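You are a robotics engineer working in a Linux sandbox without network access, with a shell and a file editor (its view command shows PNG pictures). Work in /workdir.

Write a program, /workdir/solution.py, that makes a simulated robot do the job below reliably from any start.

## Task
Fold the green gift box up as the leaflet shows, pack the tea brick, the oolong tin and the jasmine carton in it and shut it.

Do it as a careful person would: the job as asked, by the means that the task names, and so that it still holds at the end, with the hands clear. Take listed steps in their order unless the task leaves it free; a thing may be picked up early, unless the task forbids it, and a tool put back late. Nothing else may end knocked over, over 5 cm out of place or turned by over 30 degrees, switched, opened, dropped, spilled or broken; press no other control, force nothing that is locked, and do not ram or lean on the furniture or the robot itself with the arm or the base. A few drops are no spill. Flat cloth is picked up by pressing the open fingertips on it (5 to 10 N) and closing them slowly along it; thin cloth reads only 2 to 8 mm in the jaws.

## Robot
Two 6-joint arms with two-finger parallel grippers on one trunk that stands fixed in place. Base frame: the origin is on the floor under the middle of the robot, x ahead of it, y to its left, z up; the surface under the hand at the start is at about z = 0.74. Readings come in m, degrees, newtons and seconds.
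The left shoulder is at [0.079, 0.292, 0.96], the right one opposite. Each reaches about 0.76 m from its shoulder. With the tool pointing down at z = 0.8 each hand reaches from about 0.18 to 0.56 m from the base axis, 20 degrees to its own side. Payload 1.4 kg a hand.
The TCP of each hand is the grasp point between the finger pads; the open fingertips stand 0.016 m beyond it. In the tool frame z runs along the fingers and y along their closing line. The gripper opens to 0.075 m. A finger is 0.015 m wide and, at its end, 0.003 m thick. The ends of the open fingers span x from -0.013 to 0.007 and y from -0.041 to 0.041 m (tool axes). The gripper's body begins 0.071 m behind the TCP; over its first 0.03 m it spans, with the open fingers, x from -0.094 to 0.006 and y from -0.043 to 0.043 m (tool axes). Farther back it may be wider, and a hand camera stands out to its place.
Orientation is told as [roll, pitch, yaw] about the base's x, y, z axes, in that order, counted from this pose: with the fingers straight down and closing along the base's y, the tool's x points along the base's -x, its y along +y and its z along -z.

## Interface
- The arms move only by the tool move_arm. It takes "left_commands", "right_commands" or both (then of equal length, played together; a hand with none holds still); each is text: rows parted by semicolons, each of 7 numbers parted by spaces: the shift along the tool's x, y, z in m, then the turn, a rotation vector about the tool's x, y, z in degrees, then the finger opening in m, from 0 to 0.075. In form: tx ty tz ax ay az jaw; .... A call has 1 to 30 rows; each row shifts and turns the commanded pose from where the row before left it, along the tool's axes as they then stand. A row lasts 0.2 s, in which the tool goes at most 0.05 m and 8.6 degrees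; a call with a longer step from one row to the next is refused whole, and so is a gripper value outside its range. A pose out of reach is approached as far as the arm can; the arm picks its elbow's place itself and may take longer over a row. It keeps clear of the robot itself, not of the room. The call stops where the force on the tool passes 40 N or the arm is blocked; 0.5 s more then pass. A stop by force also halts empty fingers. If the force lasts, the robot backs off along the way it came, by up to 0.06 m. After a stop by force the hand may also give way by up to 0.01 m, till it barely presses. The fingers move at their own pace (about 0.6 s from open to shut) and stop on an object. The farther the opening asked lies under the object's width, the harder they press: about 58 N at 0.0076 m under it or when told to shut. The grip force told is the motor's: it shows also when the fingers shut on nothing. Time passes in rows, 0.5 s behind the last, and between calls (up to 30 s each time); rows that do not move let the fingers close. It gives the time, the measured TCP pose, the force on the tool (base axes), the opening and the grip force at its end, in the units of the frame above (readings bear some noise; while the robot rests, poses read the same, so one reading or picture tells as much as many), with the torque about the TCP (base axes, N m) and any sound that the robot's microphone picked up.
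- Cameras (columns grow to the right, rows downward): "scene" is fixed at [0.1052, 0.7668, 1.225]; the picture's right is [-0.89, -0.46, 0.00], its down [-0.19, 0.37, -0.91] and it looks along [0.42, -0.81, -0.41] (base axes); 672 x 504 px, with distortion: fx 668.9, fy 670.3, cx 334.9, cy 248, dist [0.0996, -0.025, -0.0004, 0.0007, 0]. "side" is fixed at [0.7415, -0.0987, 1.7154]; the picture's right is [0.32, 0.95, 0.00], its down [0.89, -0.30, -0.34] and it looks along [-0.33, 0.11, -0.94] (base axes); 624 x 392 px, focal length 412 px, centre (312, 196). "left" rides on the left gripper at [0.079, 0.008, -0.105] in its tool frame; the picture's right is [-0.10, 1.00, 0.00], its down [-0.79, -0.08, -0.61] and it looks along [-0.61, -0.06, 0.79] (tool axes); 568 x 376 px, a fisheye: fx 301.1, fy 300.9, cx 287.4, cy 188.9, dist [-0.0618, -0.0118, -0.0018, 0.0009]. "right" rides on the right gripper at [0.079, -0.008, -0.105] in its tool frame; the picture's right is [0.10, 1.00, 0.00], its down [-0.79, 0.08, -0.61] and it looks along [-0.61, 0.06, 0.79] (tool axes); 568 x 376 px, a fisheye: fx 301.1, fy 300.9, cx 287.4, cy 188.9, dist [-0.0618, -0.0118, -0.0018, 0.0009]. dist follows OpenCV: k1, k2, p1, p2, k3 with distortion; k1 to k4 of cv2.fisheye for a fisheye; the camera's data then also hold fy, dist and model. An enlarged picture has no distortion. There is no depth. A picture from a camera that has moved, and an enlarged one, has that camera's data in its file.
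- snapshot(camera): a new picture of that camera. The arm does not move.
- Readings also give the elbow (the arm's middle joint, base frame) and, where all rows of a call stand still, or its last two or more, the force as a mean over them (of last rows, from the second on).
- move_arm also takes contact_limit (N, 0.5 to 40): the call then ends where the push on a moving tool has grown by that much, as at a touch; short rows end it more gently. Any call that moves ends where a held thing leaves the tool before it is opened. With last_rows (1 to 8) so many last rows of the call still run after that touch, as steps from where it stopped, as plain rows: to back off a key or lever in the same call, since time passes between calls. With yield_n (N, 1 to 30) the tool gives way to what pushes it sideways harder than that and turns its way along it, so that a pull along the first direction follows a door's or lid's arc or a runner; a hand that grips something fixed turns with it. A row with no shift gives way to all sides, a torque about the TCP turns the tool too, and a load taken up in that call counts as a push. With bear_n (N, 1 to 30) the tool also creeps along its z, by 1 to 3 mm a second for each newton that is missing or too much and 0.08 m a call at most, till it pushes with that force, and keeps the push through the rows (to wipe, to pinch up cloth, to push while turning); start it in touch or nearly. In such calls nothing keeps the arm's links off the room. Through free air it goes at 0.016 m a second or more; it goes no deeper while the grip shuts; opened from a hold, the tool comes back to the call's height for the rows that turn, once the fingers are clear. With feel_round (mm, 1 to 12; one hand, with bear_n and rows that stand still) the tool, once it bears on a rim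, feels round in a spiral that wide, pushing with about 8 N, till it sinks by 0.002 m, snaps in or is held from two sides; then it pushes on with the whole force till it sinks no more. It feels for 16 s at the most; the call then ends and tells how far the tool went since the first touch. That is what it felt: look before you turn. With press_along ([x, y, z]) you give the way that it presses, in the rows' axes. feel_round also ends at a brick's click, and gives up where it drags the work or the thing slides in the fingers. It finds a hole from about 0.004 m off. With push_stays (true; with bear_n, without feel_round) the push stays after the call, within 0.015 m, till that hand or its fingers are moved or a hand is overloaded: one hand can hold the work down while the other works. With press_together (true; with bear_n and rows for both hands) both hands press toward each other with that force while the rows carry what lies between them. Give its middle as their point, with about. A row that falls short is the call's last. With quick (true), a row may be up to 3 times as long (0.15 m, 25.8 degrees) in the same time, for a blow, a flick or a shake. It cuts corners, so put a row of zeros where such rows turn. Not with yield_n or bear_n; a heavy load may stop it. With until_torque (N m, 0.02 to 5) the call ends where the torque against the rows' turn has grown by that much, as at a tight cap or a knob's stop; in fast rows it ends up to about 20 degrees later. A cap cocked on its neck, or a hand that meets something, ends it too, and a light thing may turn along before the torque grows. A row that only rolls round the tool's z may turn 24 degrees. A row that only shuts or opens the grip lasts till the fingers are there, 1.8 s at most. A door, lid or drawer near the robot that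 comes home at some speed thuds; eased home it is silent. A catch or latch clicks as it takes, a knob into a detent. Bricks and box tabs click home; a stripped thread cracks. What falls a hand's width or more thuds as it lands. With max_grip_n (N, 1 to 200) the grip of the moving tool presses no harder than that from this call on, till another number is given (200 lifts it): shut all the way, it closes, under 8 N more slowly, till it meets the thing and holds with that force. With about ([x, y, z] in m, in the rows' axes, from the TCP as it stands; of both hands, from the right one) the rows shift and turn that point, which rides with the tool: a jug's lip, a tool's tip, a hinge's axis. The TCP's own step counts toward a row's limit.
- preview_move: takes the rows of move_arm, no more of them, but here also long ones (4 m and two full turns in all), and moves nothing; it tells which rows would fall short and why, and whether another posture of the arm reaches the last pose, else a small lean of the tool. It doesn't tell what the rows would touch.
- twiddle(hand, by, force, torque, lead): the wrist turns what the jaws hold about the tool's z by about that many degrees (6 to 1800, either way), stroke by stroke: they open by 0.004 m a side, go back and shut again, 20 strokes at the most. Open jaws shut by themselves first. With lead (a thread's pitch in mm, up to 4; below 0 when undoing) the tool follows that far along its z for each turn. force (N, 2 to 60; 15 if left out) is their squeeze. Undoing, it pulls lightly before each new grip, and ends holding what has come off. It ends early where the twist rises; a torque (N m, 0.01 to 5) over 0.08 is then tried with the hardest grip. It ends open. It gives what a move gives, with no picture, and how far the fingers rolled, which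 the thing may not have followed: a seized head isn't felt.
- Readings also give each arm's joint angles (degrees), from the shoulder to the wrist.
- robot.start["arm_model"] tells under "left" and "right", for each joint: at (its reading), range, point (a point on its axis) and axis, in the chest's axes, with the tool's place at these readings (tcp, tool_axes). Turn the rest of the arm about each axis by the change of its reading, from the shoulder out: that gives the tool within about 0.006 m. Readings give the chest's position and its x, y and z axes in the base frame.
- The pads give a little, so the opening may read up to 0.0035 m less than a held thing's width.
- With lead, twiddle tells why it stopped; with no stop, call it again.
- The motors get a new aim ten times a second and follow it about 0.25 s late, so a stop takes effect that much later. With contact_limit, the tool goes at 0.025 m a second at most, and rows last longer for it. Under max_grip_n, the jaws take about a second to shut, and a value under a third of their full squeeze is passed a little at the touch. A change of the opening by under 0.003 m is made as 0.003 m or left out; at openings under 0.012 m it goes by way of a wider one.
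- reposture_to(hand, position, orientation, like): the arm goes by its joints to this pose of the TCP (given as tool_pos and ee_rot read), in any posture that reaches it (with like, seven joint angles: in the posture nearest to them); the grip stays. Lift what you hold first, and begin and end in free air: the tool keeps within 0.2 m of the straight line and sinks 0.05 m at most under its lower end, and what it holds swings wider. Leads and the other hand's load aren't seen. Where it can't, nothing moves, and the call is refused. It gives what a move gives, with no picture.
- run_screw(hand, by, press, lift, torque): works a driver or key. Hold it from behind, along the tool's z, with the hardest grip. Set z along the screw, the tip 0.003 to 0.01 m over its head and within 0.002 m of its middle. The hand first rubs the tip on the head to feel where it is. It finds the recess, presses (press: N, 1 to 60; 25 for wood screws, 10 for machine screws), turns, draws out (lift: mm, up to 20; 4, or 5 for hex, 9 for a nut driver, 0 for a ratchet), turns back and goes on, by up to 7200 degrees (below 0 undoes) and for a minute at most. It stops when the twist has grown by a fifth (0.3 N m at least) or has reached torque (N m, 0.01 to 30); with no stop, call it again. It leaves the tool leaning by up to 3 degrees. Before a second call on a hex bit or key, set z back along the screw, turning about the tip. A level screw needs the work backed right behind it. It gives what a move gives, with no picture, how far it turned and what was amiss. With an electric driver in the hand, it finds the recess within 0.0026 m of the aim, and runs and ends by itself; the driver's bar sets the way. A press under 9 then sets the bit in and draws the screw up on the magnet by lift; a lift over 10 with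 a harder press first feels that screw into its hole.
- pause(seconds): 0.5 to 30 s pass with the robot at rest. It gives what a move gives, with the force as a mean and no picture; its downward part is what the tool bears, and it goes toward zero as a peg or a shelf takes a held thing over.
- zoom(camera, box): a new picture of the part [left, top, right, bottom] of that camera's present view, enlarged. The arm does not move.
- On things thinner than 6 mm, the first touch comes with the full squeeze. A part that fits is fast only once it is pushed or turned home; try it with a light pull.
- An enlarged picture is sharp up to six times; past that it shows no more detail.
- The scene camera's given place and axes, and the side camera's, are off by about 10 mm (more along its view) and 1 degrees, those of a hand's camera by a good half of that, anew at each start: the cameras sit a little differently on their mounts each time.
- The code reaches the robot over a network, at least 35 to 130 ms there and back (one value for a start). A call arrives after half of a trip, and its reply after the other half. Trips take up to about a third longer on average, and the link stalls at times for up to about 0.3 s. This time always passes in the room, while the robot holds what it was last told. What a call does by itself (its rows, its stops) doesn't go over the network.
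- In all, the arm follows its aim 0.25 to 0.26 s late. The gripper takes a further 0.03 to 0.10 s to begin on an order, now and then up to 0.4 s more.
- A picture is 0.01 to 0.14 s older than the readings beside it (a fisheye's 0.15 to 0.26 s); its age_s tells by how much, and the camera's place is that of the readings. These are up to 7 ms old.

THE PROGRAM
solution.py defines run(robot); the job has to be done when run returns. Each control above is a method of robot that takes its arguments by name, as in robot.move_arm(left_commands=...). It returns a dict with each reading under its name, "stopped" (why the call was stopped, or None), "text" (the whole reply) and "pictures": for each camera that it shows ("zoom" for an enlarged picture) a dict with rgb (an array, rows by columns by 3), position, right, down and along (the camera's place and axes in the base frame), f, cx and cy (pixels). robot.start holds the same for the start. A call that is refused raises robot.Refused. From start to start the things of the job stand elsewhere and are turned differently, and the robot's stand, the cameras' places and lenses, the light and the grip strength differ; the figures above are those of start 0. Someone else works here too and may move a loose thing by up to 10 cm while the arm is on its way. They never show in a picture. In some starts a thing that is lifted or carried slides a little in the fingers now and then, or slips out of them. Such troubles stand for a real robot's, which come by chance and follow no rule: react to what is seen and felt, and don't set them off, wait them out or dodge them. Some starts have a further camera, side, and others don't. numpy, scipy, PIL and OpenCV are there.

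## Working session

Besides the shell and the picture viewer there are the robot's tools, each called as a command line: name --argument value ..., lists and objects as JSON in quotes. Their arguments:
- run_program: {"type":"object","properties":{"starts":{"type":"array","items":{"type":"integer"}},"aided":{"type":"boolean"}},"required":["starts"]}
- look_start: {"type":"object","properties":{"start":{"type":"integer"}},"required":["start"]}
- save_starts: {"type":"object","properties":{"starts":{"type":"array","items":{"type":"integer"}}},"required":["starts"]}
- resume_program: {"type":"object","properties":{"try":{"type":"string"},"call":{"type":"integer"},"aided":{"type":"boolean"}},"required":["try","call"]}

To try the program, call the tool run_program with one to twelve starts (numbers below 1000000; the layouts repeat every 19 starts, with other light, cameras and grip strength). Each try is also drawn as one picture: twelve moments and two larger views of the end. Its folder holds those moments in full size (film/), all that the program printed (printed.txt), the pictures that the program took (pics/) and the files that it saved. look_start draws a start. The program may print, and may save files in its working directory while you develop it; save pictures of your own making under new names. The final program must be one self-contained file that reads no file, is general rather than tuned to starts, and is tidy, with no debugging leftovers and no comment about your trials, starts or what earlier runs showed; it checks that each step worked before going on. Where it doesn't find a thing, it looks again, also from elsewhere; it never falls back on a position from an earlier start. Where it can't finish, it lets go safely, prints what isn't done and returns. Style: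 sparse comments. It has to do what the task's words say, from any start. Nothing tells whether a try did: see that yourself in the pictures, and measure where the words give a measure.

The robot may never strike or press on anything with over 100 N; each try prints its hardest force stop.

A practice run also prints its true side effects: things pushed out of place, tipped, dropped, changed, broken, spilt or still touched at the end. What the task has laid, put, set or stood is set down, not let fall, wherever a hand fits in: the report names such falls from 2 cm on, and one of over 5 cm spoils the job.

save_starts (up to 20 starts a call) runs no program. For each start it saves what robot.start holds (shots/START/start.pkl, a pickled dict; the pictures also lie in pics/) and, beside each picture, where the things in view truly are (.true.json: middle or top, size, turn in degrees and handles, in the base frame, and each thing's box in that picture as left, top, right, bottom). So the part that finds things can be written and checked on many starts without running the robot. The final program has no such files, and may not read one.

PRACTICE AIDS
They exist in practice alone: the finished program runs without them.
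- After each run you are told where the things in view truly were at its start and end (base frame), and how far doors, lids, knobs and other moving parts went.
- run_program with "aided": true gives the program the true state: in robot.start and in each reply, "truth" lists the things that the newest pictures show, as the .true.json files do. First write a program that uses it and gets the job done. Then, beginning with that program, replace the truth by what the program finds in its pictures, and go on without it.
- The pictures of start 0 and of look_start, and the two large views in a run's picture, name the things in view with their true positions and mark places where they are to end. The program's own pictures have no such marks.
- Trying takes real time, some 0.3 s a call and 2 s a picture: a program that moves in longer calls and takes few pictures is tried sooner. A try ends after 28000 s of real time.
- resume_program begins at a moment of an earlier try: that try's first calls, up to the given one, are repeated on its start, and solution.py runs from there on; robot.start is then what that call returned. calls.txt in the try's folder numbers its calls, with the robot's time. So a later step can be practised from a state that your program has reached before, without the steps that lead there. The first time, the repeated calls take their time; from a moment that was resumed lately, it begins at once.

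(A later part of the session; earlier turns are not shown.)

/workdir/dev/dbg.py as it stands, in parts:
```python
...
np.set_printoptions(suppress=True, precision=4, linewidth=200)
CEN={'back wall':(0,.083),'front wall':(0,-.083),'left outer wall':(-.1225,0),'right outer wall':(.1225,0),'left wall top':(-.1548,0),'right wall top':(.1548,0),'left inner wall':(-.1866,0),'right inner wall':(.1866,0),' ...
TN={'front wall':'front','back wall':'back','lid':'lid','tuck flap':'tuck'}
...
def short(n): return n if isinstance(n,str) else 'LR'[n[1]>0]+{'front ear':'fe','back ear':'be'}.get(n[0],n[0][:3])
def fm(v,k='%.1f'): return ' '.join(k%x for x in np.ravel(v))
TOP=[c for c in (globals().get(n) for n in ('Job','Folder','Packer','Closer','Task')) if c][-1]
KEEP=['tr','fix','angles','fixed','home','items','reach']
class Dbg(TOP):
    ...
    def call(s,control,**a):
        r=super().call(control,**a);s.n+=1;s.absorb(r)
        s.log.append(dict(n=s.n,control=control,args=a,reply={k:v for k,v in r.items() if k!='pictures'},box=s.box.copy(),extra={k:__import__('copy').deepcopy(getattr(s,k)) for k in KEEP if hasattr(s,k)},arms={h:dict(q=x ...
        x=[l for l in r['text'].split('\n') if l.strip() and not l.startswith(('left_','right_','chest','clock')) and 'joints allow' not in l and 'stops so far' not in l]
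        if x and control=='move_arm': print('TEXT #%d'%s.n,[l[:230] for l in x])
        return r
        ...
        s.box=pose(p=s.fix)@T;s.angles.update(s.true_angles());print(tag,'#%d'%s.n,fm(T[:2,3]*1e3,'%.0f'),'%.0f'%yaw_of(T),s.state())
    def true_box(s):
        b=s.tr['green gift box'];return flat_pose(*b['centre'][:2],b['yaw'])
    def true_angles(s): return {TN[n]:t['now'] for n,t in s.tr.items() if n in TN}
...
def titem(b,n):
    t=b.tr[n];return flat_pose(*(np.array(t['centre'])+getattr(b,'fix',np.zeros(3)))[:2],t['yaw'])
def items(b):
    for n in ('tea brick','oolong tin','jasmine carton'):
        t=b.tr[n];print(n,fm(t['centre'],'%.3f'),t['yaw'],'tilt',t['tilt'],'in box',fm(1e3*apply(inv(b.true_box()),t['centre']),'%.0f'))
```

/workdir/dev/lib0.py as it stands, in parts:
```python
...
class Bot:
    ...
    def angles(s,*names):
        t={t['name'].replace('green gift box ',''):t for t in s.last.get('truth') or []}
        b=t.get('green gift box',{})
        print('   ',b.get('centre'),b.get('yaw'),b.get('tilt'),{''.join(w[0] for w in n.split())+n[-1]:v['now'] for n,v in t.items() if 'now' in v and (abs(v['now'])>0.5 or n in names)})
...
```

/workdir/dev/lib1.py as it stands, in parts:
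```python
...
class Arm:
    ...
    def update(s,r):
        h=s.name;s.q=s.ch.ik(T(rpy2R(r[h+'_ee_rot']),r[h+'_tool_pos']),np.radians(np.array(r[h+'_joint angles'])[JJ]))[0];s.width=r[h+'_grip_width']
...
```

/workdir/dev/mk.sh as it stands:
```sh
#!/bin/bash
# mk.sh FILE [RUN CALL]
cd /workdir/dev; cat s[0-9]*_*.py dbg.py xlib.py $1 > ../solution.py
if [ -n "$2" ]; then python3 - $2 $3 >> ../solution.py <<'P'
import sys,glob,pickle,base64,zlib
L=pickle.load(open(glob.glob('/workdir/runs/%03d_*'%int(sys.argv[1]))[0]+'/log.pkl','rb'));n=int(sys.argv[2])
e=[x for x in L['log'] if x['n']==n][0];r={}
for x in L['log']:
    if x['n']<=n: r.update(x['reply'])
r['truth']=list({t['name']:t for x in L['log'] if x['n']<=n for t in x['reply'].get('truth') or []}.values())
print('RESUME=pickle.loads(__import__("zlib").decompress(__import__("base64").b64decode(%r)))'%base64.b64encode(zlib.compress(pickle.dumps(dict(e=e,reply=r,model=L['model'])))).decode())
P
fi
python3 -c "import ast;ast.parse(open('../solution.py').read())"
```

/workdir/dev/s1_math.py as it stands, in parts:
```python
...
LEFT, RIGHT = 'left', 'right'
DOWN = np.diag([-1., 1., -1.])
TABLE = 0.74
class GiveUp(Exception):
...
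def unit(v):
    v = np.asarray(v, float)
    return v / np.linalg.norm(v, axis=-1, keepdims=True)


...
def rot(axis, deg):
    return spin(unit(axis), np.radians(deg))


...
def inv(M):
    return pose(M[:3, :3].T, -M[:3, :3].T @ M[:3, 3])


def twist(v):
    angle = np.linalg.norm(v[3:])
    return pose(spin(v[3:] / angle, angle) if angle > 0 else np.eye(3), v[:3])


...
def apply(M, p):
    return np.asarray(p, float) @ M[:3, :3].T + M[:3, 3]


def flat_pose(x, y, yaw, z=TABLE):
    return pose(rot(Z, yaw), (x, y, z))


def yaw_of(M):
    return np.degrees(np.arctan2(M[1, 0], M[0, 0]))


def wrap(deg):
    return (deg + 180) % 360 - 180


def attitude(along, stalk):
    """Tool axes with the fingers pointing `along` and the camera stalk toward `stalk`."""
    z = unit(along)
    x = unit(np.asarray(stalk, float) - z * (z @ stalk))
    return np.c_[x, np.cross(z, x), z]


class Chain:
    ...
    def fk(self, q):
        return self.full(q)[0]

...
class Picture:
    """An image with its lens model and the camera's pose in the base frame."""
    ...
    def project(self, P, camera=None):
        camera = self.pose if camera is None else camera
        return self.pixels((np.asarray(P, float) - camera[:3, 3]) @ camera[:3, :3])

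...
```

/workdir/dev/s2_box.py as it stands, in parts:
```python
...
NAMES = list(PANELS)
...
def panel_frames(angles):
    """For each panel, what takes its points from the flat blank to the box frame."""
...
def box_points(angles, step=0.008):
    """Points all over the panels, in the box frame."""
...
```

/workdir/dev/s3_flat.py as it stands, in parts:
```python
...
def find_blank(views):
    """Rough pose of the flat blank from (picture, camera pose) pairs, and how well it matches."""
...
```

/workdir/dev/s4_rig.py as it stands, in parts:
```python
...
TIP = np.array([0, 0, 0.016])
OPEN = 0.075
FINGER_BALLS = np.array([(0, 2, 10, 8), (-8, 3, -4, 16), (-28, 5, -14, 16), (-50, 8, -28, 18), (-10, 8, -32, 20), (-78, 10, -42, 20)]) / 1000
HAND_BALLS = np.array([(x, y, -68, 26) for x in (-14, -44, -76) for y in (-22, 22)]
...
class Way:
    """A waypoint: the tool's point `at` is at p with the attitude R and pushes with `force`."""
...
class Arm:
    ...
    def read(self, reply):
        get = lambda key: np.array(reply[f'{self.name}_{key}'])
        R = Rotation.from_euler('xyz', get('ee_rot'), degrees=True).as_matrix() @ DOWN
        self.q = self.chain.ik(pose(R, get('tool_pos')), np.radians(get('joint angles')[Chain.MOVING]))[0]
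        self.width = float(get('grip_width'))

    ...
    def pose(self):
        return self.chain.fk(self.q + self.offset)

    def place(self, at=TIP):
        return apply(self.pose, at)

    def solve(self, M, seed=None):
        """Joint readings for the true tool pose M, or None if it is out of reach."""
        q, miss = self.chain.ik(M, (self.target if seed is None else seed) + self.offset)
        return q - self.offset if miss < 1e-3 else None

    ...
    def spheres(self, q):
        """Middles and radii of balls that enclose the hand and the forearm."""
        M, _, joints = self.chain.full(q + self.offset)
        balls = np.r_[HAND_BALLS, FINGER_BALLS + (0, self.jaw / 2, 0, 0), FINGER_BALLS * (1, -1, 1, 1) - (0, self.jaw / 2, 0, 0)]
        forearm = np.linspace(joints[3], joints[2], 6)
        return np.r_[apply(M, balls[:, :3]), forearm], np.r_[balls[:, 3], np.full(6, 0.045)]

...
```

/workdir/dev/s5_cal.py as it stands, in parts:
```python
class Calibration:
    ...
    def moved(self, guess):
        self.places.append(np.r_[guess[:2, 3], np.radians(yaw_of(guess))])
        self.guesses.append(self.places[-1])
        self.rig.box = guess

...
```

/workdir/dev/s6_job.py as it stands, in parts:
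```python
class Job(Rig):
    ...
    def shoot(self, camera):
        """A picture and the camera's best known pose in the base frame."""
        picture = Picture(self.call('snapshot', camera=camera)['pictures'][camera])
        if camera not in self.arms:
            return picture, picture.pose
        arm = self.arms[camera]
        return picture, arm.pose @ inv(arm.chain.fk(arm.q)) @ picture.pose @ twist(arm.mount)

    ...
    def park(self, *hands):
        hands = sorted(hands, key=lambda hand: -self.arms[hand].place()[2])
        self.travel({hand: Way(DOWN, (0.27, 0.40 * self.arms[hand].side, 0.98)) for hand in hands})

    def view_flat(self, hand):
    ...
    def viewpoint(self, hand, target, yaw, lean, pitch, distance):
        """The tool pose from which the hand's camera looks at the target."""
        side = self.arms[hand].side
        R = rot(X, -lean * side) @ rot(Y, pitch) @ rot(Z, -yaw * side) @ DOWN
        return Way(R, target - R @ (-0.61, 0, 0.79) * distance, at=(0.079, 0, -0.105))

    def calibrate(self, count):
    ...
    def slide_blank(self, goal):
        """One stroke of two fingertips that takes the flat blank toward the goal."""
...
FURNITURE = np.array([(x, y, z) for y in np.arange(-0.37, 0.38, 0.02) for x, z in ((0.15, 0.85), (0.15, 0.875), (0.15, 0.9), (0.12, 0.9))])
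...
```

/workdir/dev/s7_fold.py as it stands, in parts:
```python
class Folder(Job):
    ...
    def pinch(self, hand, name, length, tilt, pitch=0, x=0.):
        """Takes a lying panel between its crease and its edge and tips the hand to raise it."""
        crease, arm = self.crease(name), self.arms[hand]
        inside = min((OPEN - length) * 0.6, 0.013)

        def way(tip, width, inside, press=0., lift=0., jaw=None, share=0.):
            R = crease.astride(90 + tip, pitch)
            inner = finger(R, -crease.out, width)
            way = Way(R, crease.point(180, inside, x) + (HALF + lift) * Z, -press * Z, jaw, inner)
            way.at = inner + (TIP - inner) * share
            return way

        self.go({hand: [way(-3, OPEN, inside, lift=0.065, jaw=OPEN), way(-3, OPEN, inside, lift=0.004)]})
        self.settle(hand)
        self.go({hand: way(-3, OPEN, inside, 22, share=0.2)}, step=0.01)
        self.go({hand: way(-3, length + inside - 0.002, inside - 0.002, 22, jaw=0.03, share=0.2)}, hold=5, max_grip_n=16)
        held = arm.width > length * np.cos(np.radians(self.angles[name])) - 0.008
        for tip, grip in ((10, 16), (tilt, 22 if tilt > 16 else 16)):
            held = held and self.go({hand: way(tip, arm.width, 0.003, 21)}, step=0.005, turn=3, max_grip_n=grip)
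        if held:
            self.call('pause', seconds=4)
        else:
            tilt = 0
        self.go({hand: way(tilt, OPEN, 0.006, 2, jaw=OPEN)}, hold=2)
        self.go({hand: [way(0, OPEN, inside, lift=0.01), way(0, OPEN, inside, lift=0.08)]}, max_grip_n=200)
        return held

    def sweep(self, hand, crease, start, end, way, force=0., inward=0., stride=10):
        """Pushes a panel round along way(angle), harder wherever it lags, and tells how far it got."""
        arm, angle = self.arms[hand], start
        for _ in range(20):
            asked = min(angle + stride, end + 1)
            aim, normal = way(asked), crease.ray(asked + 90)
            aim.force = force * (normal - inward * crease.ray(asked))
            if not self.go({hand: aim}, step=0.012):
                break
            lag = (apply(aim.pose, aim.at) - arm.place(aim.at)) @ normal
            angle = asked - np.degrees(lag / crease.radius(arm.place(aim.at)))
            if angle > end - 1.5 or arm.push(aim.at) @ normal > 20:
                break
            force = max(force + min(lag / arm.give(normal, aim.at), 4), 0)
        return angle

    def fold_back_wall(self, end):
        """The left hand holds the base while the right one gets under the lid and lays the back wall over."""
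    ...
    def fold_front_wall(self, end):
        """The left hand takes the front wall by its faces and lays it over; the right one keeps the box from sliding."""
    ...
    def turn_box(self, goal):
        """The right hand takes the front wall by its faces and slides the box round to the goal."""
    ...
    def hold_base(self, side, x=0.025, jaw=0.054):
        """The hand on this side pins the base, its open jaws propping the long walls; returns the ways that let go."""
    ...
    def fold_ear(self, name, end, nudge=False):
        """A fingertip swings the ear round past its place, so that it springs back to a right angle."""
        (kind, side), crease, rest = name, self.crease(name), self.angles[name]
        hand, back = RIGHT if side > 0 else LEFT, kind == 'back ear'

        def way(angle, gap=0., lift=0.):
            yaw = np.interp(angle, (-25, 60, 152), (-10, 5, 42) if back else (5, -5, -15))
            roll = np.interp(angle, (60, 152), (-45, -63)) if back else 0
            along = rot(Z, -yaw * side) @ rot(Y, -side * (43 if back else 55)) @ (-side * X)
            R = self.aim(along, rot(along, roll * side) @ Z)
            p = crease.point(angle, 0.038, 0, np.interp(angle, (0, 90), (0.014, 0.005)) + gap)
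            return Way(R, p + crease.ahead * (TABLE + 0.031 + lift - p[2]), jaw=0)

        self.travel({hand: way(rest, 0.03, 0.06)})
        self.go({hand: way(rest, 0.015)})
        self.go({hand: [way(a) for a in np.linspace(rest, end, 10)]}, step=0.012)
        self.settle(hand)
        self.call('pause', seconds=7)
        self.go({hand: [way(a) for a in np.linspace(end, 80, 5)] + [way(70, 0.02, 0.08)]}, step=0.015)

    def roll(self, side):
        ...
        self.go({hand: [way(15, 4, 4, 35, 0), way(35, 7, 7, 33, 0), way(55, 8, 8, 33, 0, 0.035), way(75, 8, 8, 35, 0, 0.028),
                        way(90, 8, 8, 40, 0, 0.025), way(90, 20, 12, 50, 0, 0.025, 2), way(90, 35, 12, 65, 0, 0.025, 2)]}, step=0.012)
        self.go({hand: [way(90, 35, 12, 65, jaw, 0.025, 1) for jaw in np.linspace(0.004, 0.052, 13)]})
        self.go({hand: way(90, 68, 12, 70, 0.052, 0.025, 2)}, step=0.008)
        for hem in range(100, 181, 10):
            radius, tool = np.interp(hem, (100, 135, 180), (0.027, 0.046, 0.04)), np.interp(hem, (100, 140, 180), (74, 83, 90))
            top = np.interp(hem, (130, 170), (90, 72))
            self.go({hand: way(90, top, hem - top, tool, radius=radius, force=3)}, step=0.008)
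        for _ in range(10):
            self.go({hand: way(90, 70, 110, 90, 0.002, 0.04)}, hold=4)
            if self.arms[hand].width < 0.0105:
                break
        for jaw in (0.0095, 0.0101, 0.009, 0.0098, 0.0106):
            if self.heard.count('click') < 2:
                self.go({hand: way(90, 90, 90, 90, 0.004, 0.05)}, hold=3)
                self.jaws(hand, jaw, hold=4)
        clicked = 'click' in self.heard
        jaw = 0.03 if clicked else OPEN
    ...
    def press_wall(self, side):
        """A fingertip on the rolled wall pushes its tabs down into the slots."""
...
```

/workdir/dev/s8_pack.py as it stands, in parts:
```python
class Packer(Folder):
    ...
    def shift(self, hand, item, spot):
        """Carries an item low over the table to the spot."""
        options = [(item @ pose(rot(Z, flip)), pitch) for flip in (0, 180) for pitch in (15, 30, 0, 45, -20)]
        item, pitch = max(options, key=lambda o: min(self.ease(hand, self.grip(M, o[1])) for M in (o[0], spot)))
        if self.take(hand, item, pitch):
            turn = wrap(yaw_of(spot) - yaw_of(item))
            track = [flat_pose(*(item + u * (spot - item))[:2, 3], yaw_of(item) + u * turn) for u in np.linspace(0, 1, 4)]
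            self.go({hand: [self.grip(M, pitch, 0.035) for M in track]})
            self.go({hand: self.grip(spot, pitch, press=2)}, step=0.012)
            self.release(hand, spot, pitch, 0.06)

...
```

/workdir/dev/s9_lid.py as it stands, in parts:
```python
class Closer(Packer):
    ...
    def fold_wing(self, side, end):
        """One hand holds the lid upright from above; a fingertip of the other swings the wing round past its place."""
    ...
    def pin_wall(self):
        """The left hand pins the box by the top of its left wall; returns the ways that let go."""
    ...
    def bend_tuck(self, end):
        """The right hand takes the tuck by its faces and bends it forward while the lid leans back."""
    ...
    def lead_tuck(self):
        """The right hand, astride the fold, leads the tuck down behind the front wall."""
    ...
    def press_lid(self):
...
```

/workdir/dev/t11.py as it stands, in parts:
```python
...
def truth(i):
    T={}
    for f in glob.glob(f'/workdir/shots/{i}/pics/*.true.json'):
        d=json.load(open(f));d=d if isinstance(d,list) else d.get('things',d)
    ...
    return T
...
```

```bash
cd /workdir/dev; cp s[0-9]*_*.py dbg.py ../bak/
mv s1_math.py s10_math.py; mv s2_box.py s20_box.py; mv s3_flat.py s30_flat.py; mv s4_rig.py s40_rig.py; mv s5_cal.py s50_cal.py; mv s6_job.py s60_job.py; mv s7_fold.py s70_fold.py; mv s8_pack.py s80_pack.py; mv s9_lid.py s85_lid.py
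python3 - <<'P'
import re
def sub(f,a,b,n=1):
    s=open(f).read();assert s.count(a)>=1,(f,a);open(f,'w').write(s.replace(a,b) if n==0 else s.replace(a,b,n))
sub('s60_job.py','''        hands = sorted(hands, key=lambda hand: -self.arms[hand].place()[2])
        self.travel({hand: Way(DOWN, (0.27, 0.40 * self.arms[hand].side, 0.98)) for hand in hands})
''','''        """Takes the hands aside, to where their cameras overlook the work."""
        for hand in sorted(hands or self.arms, key=lambda hand: -self.arms[hand].place()[2]):
            arm = self.arms[hand]
            eye = np.array([0.29, 0.30 * arm.side, TABLE + 0.35])
            way = Way(attitude((0.385, 0, TABLE + 0.05) - eye, -X) @ rot(Y, 18), eye, jaw=OPEN, at=CAMERA)
            if np.linalg.norm(arm.place(CAMERA) - eye) > 0.02 or arm.jaw < OPEN:
                self.travel({hand: way})
''')
sub('s60_job.py','at=(0.079, 0, -0.105))','at=CAMERA)')
sub('s40_rig.py','OPEN = 0.075\n','CAMERA = np.array([0.079, 0, -0.105])\nOPEN = 0.075\n')
sub('s70_fold.py','''        self.go({hand: [way(-3, OPEN, inside, lift=0.065, jaw=OPEN), way(-3, OPEN, inside, lift=0.004)]})
''','''        self.travel({hand: way(-3, OPEN, inside, lift=0.065, jaw=OPEN)})
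        self.go({hand: way(-3, OPEN, inside, lift=0.004)})
''')
sub('s70_fold.py','for _ in range(10):\n            self.go({hand: way(90, 70, 110','for _ in range(20):\n            self.go({hand: way(90, 70, 110')
P
cat > s80_pack.py <<'P'
class Packer(Folder):
    def grip(self, item, pitch, lift=0., jaw=None, press=0.):
        """The fingers on the long sides of an item, the wrist drawn back along it by pitch."""
        R = item[:3, :3] @ attitude((0, np.tan(np.radians(pitch)), -1), -Y)
        return Way(R, apply(item, (0, -0.008, 0.008 + lift)), -press * Z, jaw)

    def ease(self, hand, *ways):
        """How easily the hand gets there: the least of its joints' slack and its room, as a share of enough."""
        arm, least = self.arms[hand], 1
        for way in ways:
            q = arm.solve(way.pose, arm.chain.rest)
            if q is None:
                return -1
            middles, radii = arm.spheres(q)
            room = (cKDTree(FURNITURE).query(middles)[0] - radii).min()
            least = min(np.abs(q[:, None] - arm.chain.limits).min() / 0.15, room / 0.03, least)
        return least

    def best_grip(self, hand, item, pitches=(15, 30, 0, -20, 40)):
        """(ease, the item's pose with y away from the wrist, pitch)."""
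        options = [(M, pitch) for M in sorted((item, item @ pose(rot(Z, 180))), key=lambda M: -M[0, 1]) for pitch in pitches]
        return max(((self.ease(hand, self.grip(*o), self.grip(*o, 0.06)), *o) for o in options), key=lambda o: o[0])

    def take(self, hand, name, item, pitch):
        """Grips the item where it is seen from just above it; returns its pose, or None if it is not held."""
        arm = self.arms[hand]
        self.travel({hand: self.grip(item, pitch, 0.07, OPEN)})
        item = self.spot_item(hand, name, item)
        if item is None:
            return None
        self.go({hand: [self.grip(item, pitch, 0.04, 0.068), self.grip(item, pitch)]}, step=0.02)
        self.settle(hand)
        self.jaws(hand, 0, max_grip_n=35)
        self.carrying = 0.033 < arm.width < 0.044
        if not self.carrying:
            self.release(hand, item, pitch, OPEN)
        return item if self.carrying else None

    def release(self, hand, place, pitch, opening):
        self.carrying = False
        self.go({hand: self.grip(place, pitch, jaw=opening)}, hold=3, max_grip_n=200)
        self.go({hand: self.grip(place, pitch, 0.09)}, step=0.02)

    def shift(self, hand, name, spot):
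        """Carries an item low over the table to the spot."""
        _, item, pitch = self.best_grip(hand, self.items[name])
        item = self.take(hand, name, item, pitch)
        if item is not None:
            turn = wrap(yaw_of(spot) - yaw_of(item))
            track = [flat_pose(*(item + u * (spot - item))[:2, 3], yaw_of(item) + u * turn) for u in np.linspace(0, 1, 4)]
            self.go({hand: [self.grip(M, pitch, 0.03) for M in track]})
            self.go({hand: self.grip(spot, pitch, press=2)}, step=0.012)
            self.release(hand, spot, pitch, 0.06)
            self.items[name] = spot

    def drag(self, hand, name, goal):
        """Draws an item that no grip fits by a fingertip on its top."""
        start = self.items[name][:3, 3]
        outward = unit((start - self.arms[hand].chain.points[0]) * (1, 1, 0))

        def ways(pitch, stalk):
            R, pull = attitude(outward * np.tan(np.radians(pitch)) - Z, stalk), unit(goal - start) * 1.5
            return [Way(R, p + (0.021 + lift) * Z, force, 0) for p, lift, force in (
                (start, 0.05, 0 * Z), (start, 0.008, 0 * Z), (start, 0, -5 * Z),
                (goal, 0, pull - 5 * Z), (goal, 0.003, 0 * Z), (goal, 0.05, 0 * Z))]

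        options = [ways(pitch, rot(Z, yaw) @ -outward) for pitch in (20, 0, 35, -20, 50) for yaw in (0, 70, -70)]
        path = max(options, key=lambda path: self.ease(hand, path[0], path[2], path[3]))
        self.travel({hand: path[0]})
        self.go({hand: path[1]})
        self.settle(hand)
        self.go({hand: path[2:]}, step=0.012)
        self.items[name] = pose(self.items[name][:3, :3], goal)

    def pack(self, hand, name, lowered, slid):
        """Lowers an item into the box at x = lowered and slides it along the floor."""
        inside = lambda x: self.box @ pose(p=(x, -0.002, 0.003))
        item = self.take(hand, name, self.best_grip(hand, self.items[name], [30])[1], 30)
        if item is not None:
            beside = inside(-0.19 * self.arms[hand].side) @ pose(p=-0.01 * Y)
            self.go({hand: [self.grip(item, 30, 0.03), self.grip(beside, 30, 0.08), self.grip(inside(lowered), 30, 0.075)]})
            self.settle(hand)
            self.go({hand: self.grip(inside(lowered), 30, 0.003)}, step=0.012)
            self.go({hand: [self.grip(inside(slid), 30, 0.002), self.grip(inside(slid), 30, press=2)]}, step=0.008)
            self.release(hand, inside(slid), 30, 0.046)
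            self.items[name] = inside(slid)


P
cat > s90_task.py <<'P'
ITEMS = {'tea brick': (-0.03, -0.03), 'oolong tin': (0.03, -0.003), 'jasmine carton': (0.046, 0.044)}


class Task(Closer):
    def __init__(self, robot):
        super().__init__(robot)
        self.items, self.middle = {}, 0.38

    def repeat(self, tries, what, done, attempt):
        for count in range(tries):
            if done():
                return
            attempt(count)
        if not done():
            raise GiveUp(what)

    def hand_for(self, name):
        return LEFT if self.items[name][1, 3] > 0 else RIGHT

    def survey(self):
        self.park()
        box, _ = find_blank([self.shoot(camera) for camera in ('scene', LEFT, RIGHT)])
        self.calibration.moved(box)
        self.calibrate(3)
        self.middle = np.clip(apply(self.box, box_points({}))[:, 0].max() - 0.225, 0.355, 0.405)
        self.find_items()

    def room(self, points, name):
        """How far the points stay from the middles of the other items."""
        return min(np.linalg.norm(points[:, :2] - M[:2, 3], axis=1).min() for other, M in self.items.items() if other != name)

    def stowed(self, name):
        """The item lies out of the hands' way, ready to be picked up."""
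        item, hand = self.items[name], self.hand_for(name)
        return not -0.435 < item[1, 3] < 0.39 and self.best_grip(hand, item, [30])[0] > 0.7

    def stow(self, name):
        item, hand = self.items[name], self.hand_for(name)
        side, start = self.arms[hand].side, item[:3, 3]
        if self.best_grip(hand, item)[0] > 0.35:
            spots = [flat_pose(x, side * (y + 0.045 * (side < 0)), -90) for x in np.arange(0.37, 0.52, 0.02) for y in (0.41, 0.44, 0.47)]
            self.shift(hand, name, max(spots, key=lambda M: min(self.room(M[None, :3, 3], name), 0.105) * 10
                                       - abs(M[1, 3]) - 0.2 * abs(M[0, 3] - start[0])))
        else:
            card = cKDTree(apply(self.box, box_points(self.angles)))

            def merit(goal):
                line = np.linspace(start, goal, 8)[2:]
                return (min(self.best_grip(hand, pose(item[:3, :3], goal))[0], 0.8) + 10 * min(self.room(line, name), 0.09)
                        + 10 * min(card.query(line)[0].min(), 0.045) - np.linalg.norm(goal - start))

            toward = unit((0.42, 0.3 * side, TABLE) - start)
            self.drag(hand, name, max((start + rot(Z, yaw) @ toward * far for yaw in (0, -35, 35) for far in (0.07, 0.11, 0.15)), key=merit))
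        self.park(hand)
        self.find_items()

    def clear_table(self):
        for name in sorted(ITEMS, key=lambda name: -abs(self.items[name][1, 3]) - (self.best_grip(self.hand_for(name), self.items[name])[0] > 0.35)):
            self.repeat(5, f'the {name} could not be set aside', lambda: self.stowed(name), lambda _: self.stow(name))

    def lies_at(self, goal, metres, degrees):
        return np.linalg.norm((self.box - goal)[:2, 3]) < metres and abs(wrap(yaw_of(self.box) - yaw_of(goal))) < degrees

    def place_blank(self):
        """Slides the blank sideways on, so that each hand faces one of the long walls."""
        goal = flat_pose(self.middle, 0, 180)

        def slide(_):
            self.slide_blank(goal)
            self.park()
            for hand in self.arms:
                self.view_flat(hand)

        self.repeat(7, 'the blank could not be slid into place', lambda: self.lies_at(goal, 0.018, 6), slide)
        self.calibrate(6)
        for hand in self.arms:
            self.view_flat(hand)

    def raise_long_walls(self):
        a = self.angles

        def back(count):
            if a['back'] < 45 and apply(panel_frames(a)['tuck'], (0, 0.267, 0))[2] < 0.007:
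                self.pinch(RIGHT, 'tuck', 0.0508, 25 if count else 15)
                self.look({'tuck': a['tuck'] + 6})
            else:
                self.fold_back_wall(162)
                self.look({'back': 64 if a['back'] < 45 else 85})

        def front(count):
            if a['front'] < 20:
                self.pinch(LEFT, 'front', 0.0575, 30 if count else 15, 15 if count else 0, 0.02)
                self.look({'front': a['front'] + 8})
            else:
                self.fold_front_wall(162)
                self.look({'front': 88})

        self.repeat(9, 'the back wall is not up', lambda: a['back'] > 72, back)
        self.repeat(9, 'the front wall is not up', lambda: a['front'] > 72, front)

    def square_box(self):
        goal = flat_pose(np.clip(self.middle, 0.372, 0.39), 0, -90, self.box[2, 3])

        def turn(_):
            self.turn_box(goal)
            self.look()

        self.repeat(3, 'the box could not be turned to the robot', lambda: self.lies_at(goal, 0.025, 8), turn)

    def fold_ears(self, side):
        out = lambda: [name for name in (('back ear', side), ('front ear', side)) if self.angles[name] < 72]

        def fold(count):
            self.square_box()
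            let_go, ears = self.hold_base(-side), out()
            for ear in ears:
                self.fold_ear(ear, 155 + 3 * count)
            self.go(let_go)
            self.look(dict.fromkeys(ears, 87))

        self.repeat(3, 'an ear is not folded in', lambda: not out(), fold)

    def roll_wall(self, side):
        a = self.angles

        def roll(_):
            self.square_box()
            if a['top', side] > 73 and a['inner', side] > 85:
                self.press_wall(side)
            else:
                self.roll(side)
            self.look({('outer', side): 90, ('top', side): 82, ('inner', side): 97, 'front': 90, 'back': 90})

        self.repeat(4, 'a side wall is not locked', lambda: a['top', side] > 79.5 and a['outer', side] > 85, roll)

    def packed(self, name):
        return (np.abs(apply(inv(self.box), self.items[name][:3, 3])[:2]) < (0.075, 0.04)).all()

    def pack_item(self, name):
        def put(_):
            self.square_box()
            hand = self.hand_for(name)
            if self.best_grip(hand, self.items[name], [30])[0] < 0.35:
                return self.stow(name)
            self.pack(hand, name, *ITEMS[name])
            self.look()
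            self.find_items()

        self.repeat(5, f'the {name} is not in the box', lambda: self.packed(name), put)

    def fold_in_wing(self, side):
        def fold(count):
            self.square_box()
            self.fold_wing(side, 158 + 4 * count)
            self.look({('wing', side): 91})

        self.repeat(3, 'a wing of the lid is not folded', lambda: self.angles['wing', side] > 84, fold)

    def shut_lid(self):
        a = self.angles

        def shut(count):
            if a['lid'] > 58 and a['tuck'] > 85:
                self.press_lid()
                return self.look({'lid': 90, 'tuck': 90})
            let_go, bent = self.pin_wall(), a['tuck'] > 56
            self.lead_tuck() if bent else self.bend_tuck(120 + 4 * count)
            self.go(let_go)
            self.look({'lid': 66, 'tuck': 103} if bent else {'lid': -13, 'tuck': 65})

        self.repeat(7, 'the lid is not shut', lambda: a['lid'] > 87, shut)

    def steps(self):
        return ([self.survey, self.clear_table, self.place_blank, self.raise_long_walls, self.square_box]
                + [lambda side=side, step=step: step(side) for step in (self.fold_ears, self.roll_wall) for side in (1, -1)]
                + [lambda name=name: self.pack_item(name) for name in ITEMS]
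                + [lambda side=side: self.fold_in_wing(side) for side in (1, -1)] + [self.shut_lid])


P
python3 - <<'P'
def sub(f,a,b,n=1):
    s=open(f).read();assert s.count(a)>=1,(f,a);open(f,'w').write(s.replace(a,b,n))
sub('dbg.py',"KEEP=['tr','fix','angles','fixed','home','items','reach']","KEEP=['tr','fix','angles','items','middle','expect']")
sub('dbg.py',"    def true_box(s):",'''    def zoomed(s,h):
        if not hasattr(s,'base'): s.base={}
        a=s.arms[h];pic=Picture(s.robot.start['pictures'][h]) if h not in s.base else s.base[h][0]
        if h not in s.base: pic=Picture(s.call('snapshot',camera=h)['pictures'][h]);s.base[h]=pic,inv(a.chain.fk(a.q))@pic.pose
        uv=pic.project(apply(s.box,box_points(s.angles)),a.pose@s.base[h][1]@twist(a.mount));lo=np.maximum(uv.min(0)-14,0);hi=np.minimum(uv.max(0)+14,(pic.w,pic.h))
        return s.call('zoom',camera=h,box=[float(x) for x in (*lo,*hi)])
    def look(s,expected={}):
        s.angles.update(expected);s.expect=dict(expected);s.park();L={}
        for h in (LEFT,RIGHT): s.call('snapshot',camera=h);L.update(s.live);s.zoomed(h)
        s.live={**s.tr,**L};T=s.true_box()
        if not hasattr(s,'fix'): s.fix=s.box[:3,3]-T[:3,3];print('fix',fm(s.fix*1e3))
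        s.box=pose(p=s.fix)@T;s.angles.update(s.true_angles());print('#%d'%s.n,__import__('sys')._getframe(1).f_code.co_name,fm(T[:2,3]*1e3,'%.0f'),'%.0f'%yaw_of(T),s.changes())
    def changes(s):
        if not hasattr(s,'told'): s.told={}
        o=[(n,v) for n,v in s.angles.items() if abs(v-s.told.get(n,0))>2.5];s.told.update(o);return ' '.join('%s=%.0f'%(short(n),v) for n,v in o)
    def find_items(s):
        for c in (LEFT,RIGHT): s.call('snapshot',camera=c)
        for n in ITEMS:
            if n not in s.tr: s.call('snapshot',camera='scene')
            s.items[n]=titem(s,n)
        print('#%d items'%s.n,' | '.join(fm(M[:2,3],'%.3f')+' %.0f'%yaw_of(M) for M in s.items.values()))
    def spot_item(s,hand,name,item):
        s.call('snapshot',camera=hand);M=titem(s,name)
        if np.linalg.norm((M-item)[:2,3])>.01: print('MOVED',name,fm((M-item)[:2,3]*1e3))
        s.items[name]=M
        if np.linalg.norm((M-item)[:2,3])>.03: return None
        return max((M,M@pose(rot(Z,180))),key=lambda A:A[:3,1]@item[:3,1])
    def place_blank(s):
        super().place_blank();s.fix=s.box[:3,3]-s.true_box()[:3,3];print('#%d placed'%s.n,fm(s.box[:3,3]*1e3,'%.0f'),'%.1f'%yaw_of(s.box),'fix',fm(s.fix*1e3),'misfit',fm(s.calibration.misfit,'%.0f'))
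    def true_box(s):''')
sub('dbg.py',"if x and control=='move_arm': print(","x=[l for l in x if not l.startswith('heard')]+re.findall(r'heard: ([a-z, ]*?)(?=clock|$)',r['text'],re.M)\n        if x and control=='move_arm': print(")
P
cat > x10.py <<'P'
def main(b):
    for i,step in enumerate(b.steps()):
        if i>=FROM: step()
    print('DONE',b.n);items(b)
FROM=0
P
cat > t16.py <<'P'
from t11 import *
class O(Task):
    def __init__(s): s.arms=ARMS;s.angles=dict.fromkeys(NAMES,0.);s.items={}
    def park(s,*a): pass
    def find_items(s): pass
    def settle(s,*a): pass
    def jaws(s,h,*a,**k): s.arms[h].width=.04
    def spot_item(s,h,n,i): return i
    def go(s,ways,**k):
        for h,w in ways.items():
            for x in (w if isinstance(w,list) else [w]): s.worst=min(s.worst,s.ease(h,x))
    travel=go
    def shift(s,h,n,spot):
        s.worst=1;g=s.best_grip(h,s.items[n]);super().shift(h,n,spot);print('  shift %s p%d e%.1f/%.1f ->%s'%(n[0],g[2],g[0],s.worst,fm(spot[:2,3],'%.2f')),end='')
    def drag(s,h,n,goal):
        s.worst=1;super().drag(h,n,goal);print('  DRAG %s e%.1f ->%s'%(n[0],s.worst,fm(goal[:2],'%.2f')),end='')
for i in range(19):
    T=truth(i);o=O();b=T['green gift box'];o.box=flat_pose(*b['centre'][:2],b['yaw'])
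    for n in ITEMS: o.items[n]=flat_pose(*T[n]['centre'][:2],T[n]['yaw'])
    print(i,'mid %.3f'%(apply(o.box,box_points({}))[:,0].max()-.225),end='')
    try: o.clear_table()
    except GiveUp as e: print(' GIVEUP',e,end='')
    print()
P
time python3 t16.py
```

```text
0 mid 0.391  shift t p15 e1.0/1.0 ->0.49 0.41  shift j p15 e1.0/1.0 ->0.37 -0.45  shift o p15 e1.0/1.0 ->0.37 0.41
1 mid 0.408  shift o p15 e1.0/1.0 ->0.39 0.41  shift t p15 e1.0/1.0 ->0.51 0.41
2 mid 0.357  shift t p-20 e1.0/1.0 ->0.37 0.41  shift o p0 e1.0/1.0 ->0.49 0.41  shift j p15 e1.0/1.0 ->0.43 -0.45
3 mid 0.320  shift j p15 e1.0/1.0 ->0.39 -0.45  shift t p15 e1.0/1.0 ->0.49 0.41  shift o p15 e1.0/1.0 ->0.37 0.41
4 mid 0.364  shift t p-20 e1.0/-1.0 ->0.45 0.41  shift j p-20 e1.0/1.0 ->0.37 -0.45
5 mid 0.494  shift t p15 e1.0/1.0 ->0.39 0.41  shift j p15 e1.0/1.0 ->0.43 -0.45  DRAG o e1.0 ->0.54 0.35  shift o p15 e1.0/1.0 ->0.51 0.41
6 mid 0.400  shift j p15 e1.0/1.0 ->0.47 -0.45  shift o p15 e1.0/1.0 ->0.49 0.41  shift t p15 e1.0/1.0 ->0.37 0.41
7 mid 0.441  shift t p-20 e1.0/1.0 ->0.37 0.41  shift j p15 e1.0/1.0 ->0.51 -0.45
8 mid 0.470  shift o p15 e1.0/1.0 ->0.37 0.41  shift t p30 e1.0/1.0 ->0.51 0.41  shift j p15 e1.0/1.0 ->0.51 -0.45
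9 mid 0.410  shift t p15 e1.0/1.0 ->0.37 0.41  shift j p0 e1.0/1.0 ->0.37 -0.45  shift o p15 e1.0/1.0 ->0.49 0.41
10 mid 0.371  shift o p15 e1.0/1.0 ->0.37 0.41  shift j p0 e0.5/0.5 ->0.37 -0.45  shift t p15 e1.0/1.0 ->0.51 0.41
11 mid 0.374  shift j p15 e1.0/1.0 ->0.37 -0.45  shift t p15 e1.0/1.0 ->0.45 0.41
12 mid 0.489  shift j p15 e1.0/1.0 ->0.51 -0.45  shift t p15 e1.0/1.0 ->0.51 0.41  shift o p30 e1.0/1.0 ->0.39 0.41
13 mid 0.361  shift t p15 e1.0/1.0 ->0.47 0.41  shift j p15 e1.0/1.0 ->0.37 -0.45
14 mid 0.338  shift o p15 e1.0/1.0 ->0.37 0.41  shift t p15 e1.0/1.0 ->0.49 0.41  shift j p15 e1.0/1.0 ->0.37 -0.45
15 mid 0.392  shift t p15 e1.0/1.0 ->0.37 0.41  shift o p15 e1.0/1.0 ->0.49 0.41
16 mid 0.481  shift j p15 e1.0/1.0 ->0.49 -0.45  shift t p15 e1.0/1.0 ->0.37 0.41  DRAG o e1.0 ->0.55 0.29  shift o p15 e1.0/1.0 ->0.51 0.41
17 mid 0.387  shift o p15 e1.0/1.0 ->0.37 0.41  shift t p-20 e1.0/-1.0 ->0.49 0.41  shift j p15 e1.0/1.0 ->0.37 -0.45
18 mid 0.525  shift j p15 e1.0/1.0 ->0.41 -0.45  shift o p15 e1.0/1.0 ->0.49 0.41  DRAG t e1.0 ->0.61 0.09  shift t p40 e1.0/1.0 ->0.37 0.41
real	0m27.270s
user	0m27.190s
sys	0m0.096s
```

```bash
cd /workdir/dev; python3 - <<'P'
def sub(f,a,b,n=1):
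    s=open(f).read();assert s.count(a)>=1,(f,a);open(f,'w').write(s.replace(a,b,n))
sub('s90_task.py','''        if self.best_grip(hand, item)[0] > 0.35:
            spots = [flat_pose(x, side * (y + 0.045 * (side < 0)), -90) for x in np.arange(0.37, 0.52, 0.02) for y in (0.41, 0.44, 0.47)]
            self.shift(hand, name, max(spots, key=lambda M: min(self.room(M[None, :3, 3], name), 0.105) * 10
                                       - abs(M[1, 3]) - 0.2 * abs(M[0, 3] - start[0])))
''','''        ease, _, pitch = self.best_grip(hand, item)
        if ease > 0.35:
            row = 0.41 if side > 0 else -0.455
            spots = [flat_pose(x, row + side * y, -90) for x in np.arange(0.37, 0.52, 0.02) for y in (0, 0.03, 0.06, -0.12)]
            spots.sort(key=lambda M: abs(M[1, 3] - row) + 0.2 * abs(M[0, 3] - start[0]) - 10 * min(self.room(M[None, :3, 3], name), 0.1))
            self.shift(hand, name, next((M for M in spots if self.ease(hand, self.grip(M, pitch), self.grip(M, pitch, 0.09)) > 0.35), spots[0]))
''')
sub('s80_pack.py','self.grip(M, pitch, 0.03) for','self.grip(M, pitch, 0.035) for')
P
python3 t16.py | grep -E '^(2|4|7|10|17) '; ./mk.sh x10.py
```

```text
2 mid 0.357  shift t p-20 e1.0/1.0 ->0.37 0.41  shift o p0 e1.0/1.0 ->0.47 0.41  shift j p15 e1.0/1.0 ->0.43 -0.46
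4 mid 0.364  shift t p-20 e1.0/1.0 ->0.37 0.29  shift t p15 e1.0/1.0 ->0.45 0.41  shift j p-20 e1.0/1.0 ->0.37 -0.46
7 mid 0.441  shift t p-20 e1.0/1.0 ->0.37 0.41  shift j p15 e1.0/1.0 ->0.51 -0.46
10 mid 0.371  shift o p15 e1.0/1.0 ->0.37 0.41  shift j p0 e0.5/0.5 ->0.37 -0.46  shift t p15 e1.0/1.0 ->0.51 0.41
17 mid 0.387  shift o p15 e1.0/1.0 ->0.37 0.41  shift t p-20 e1.0/1.0 ->0.37 0.29  shift t p15 e1.0/1.0 ->0.47 0.41  shift j p15 e1.0/1.0 ->0.37 -0.46
```

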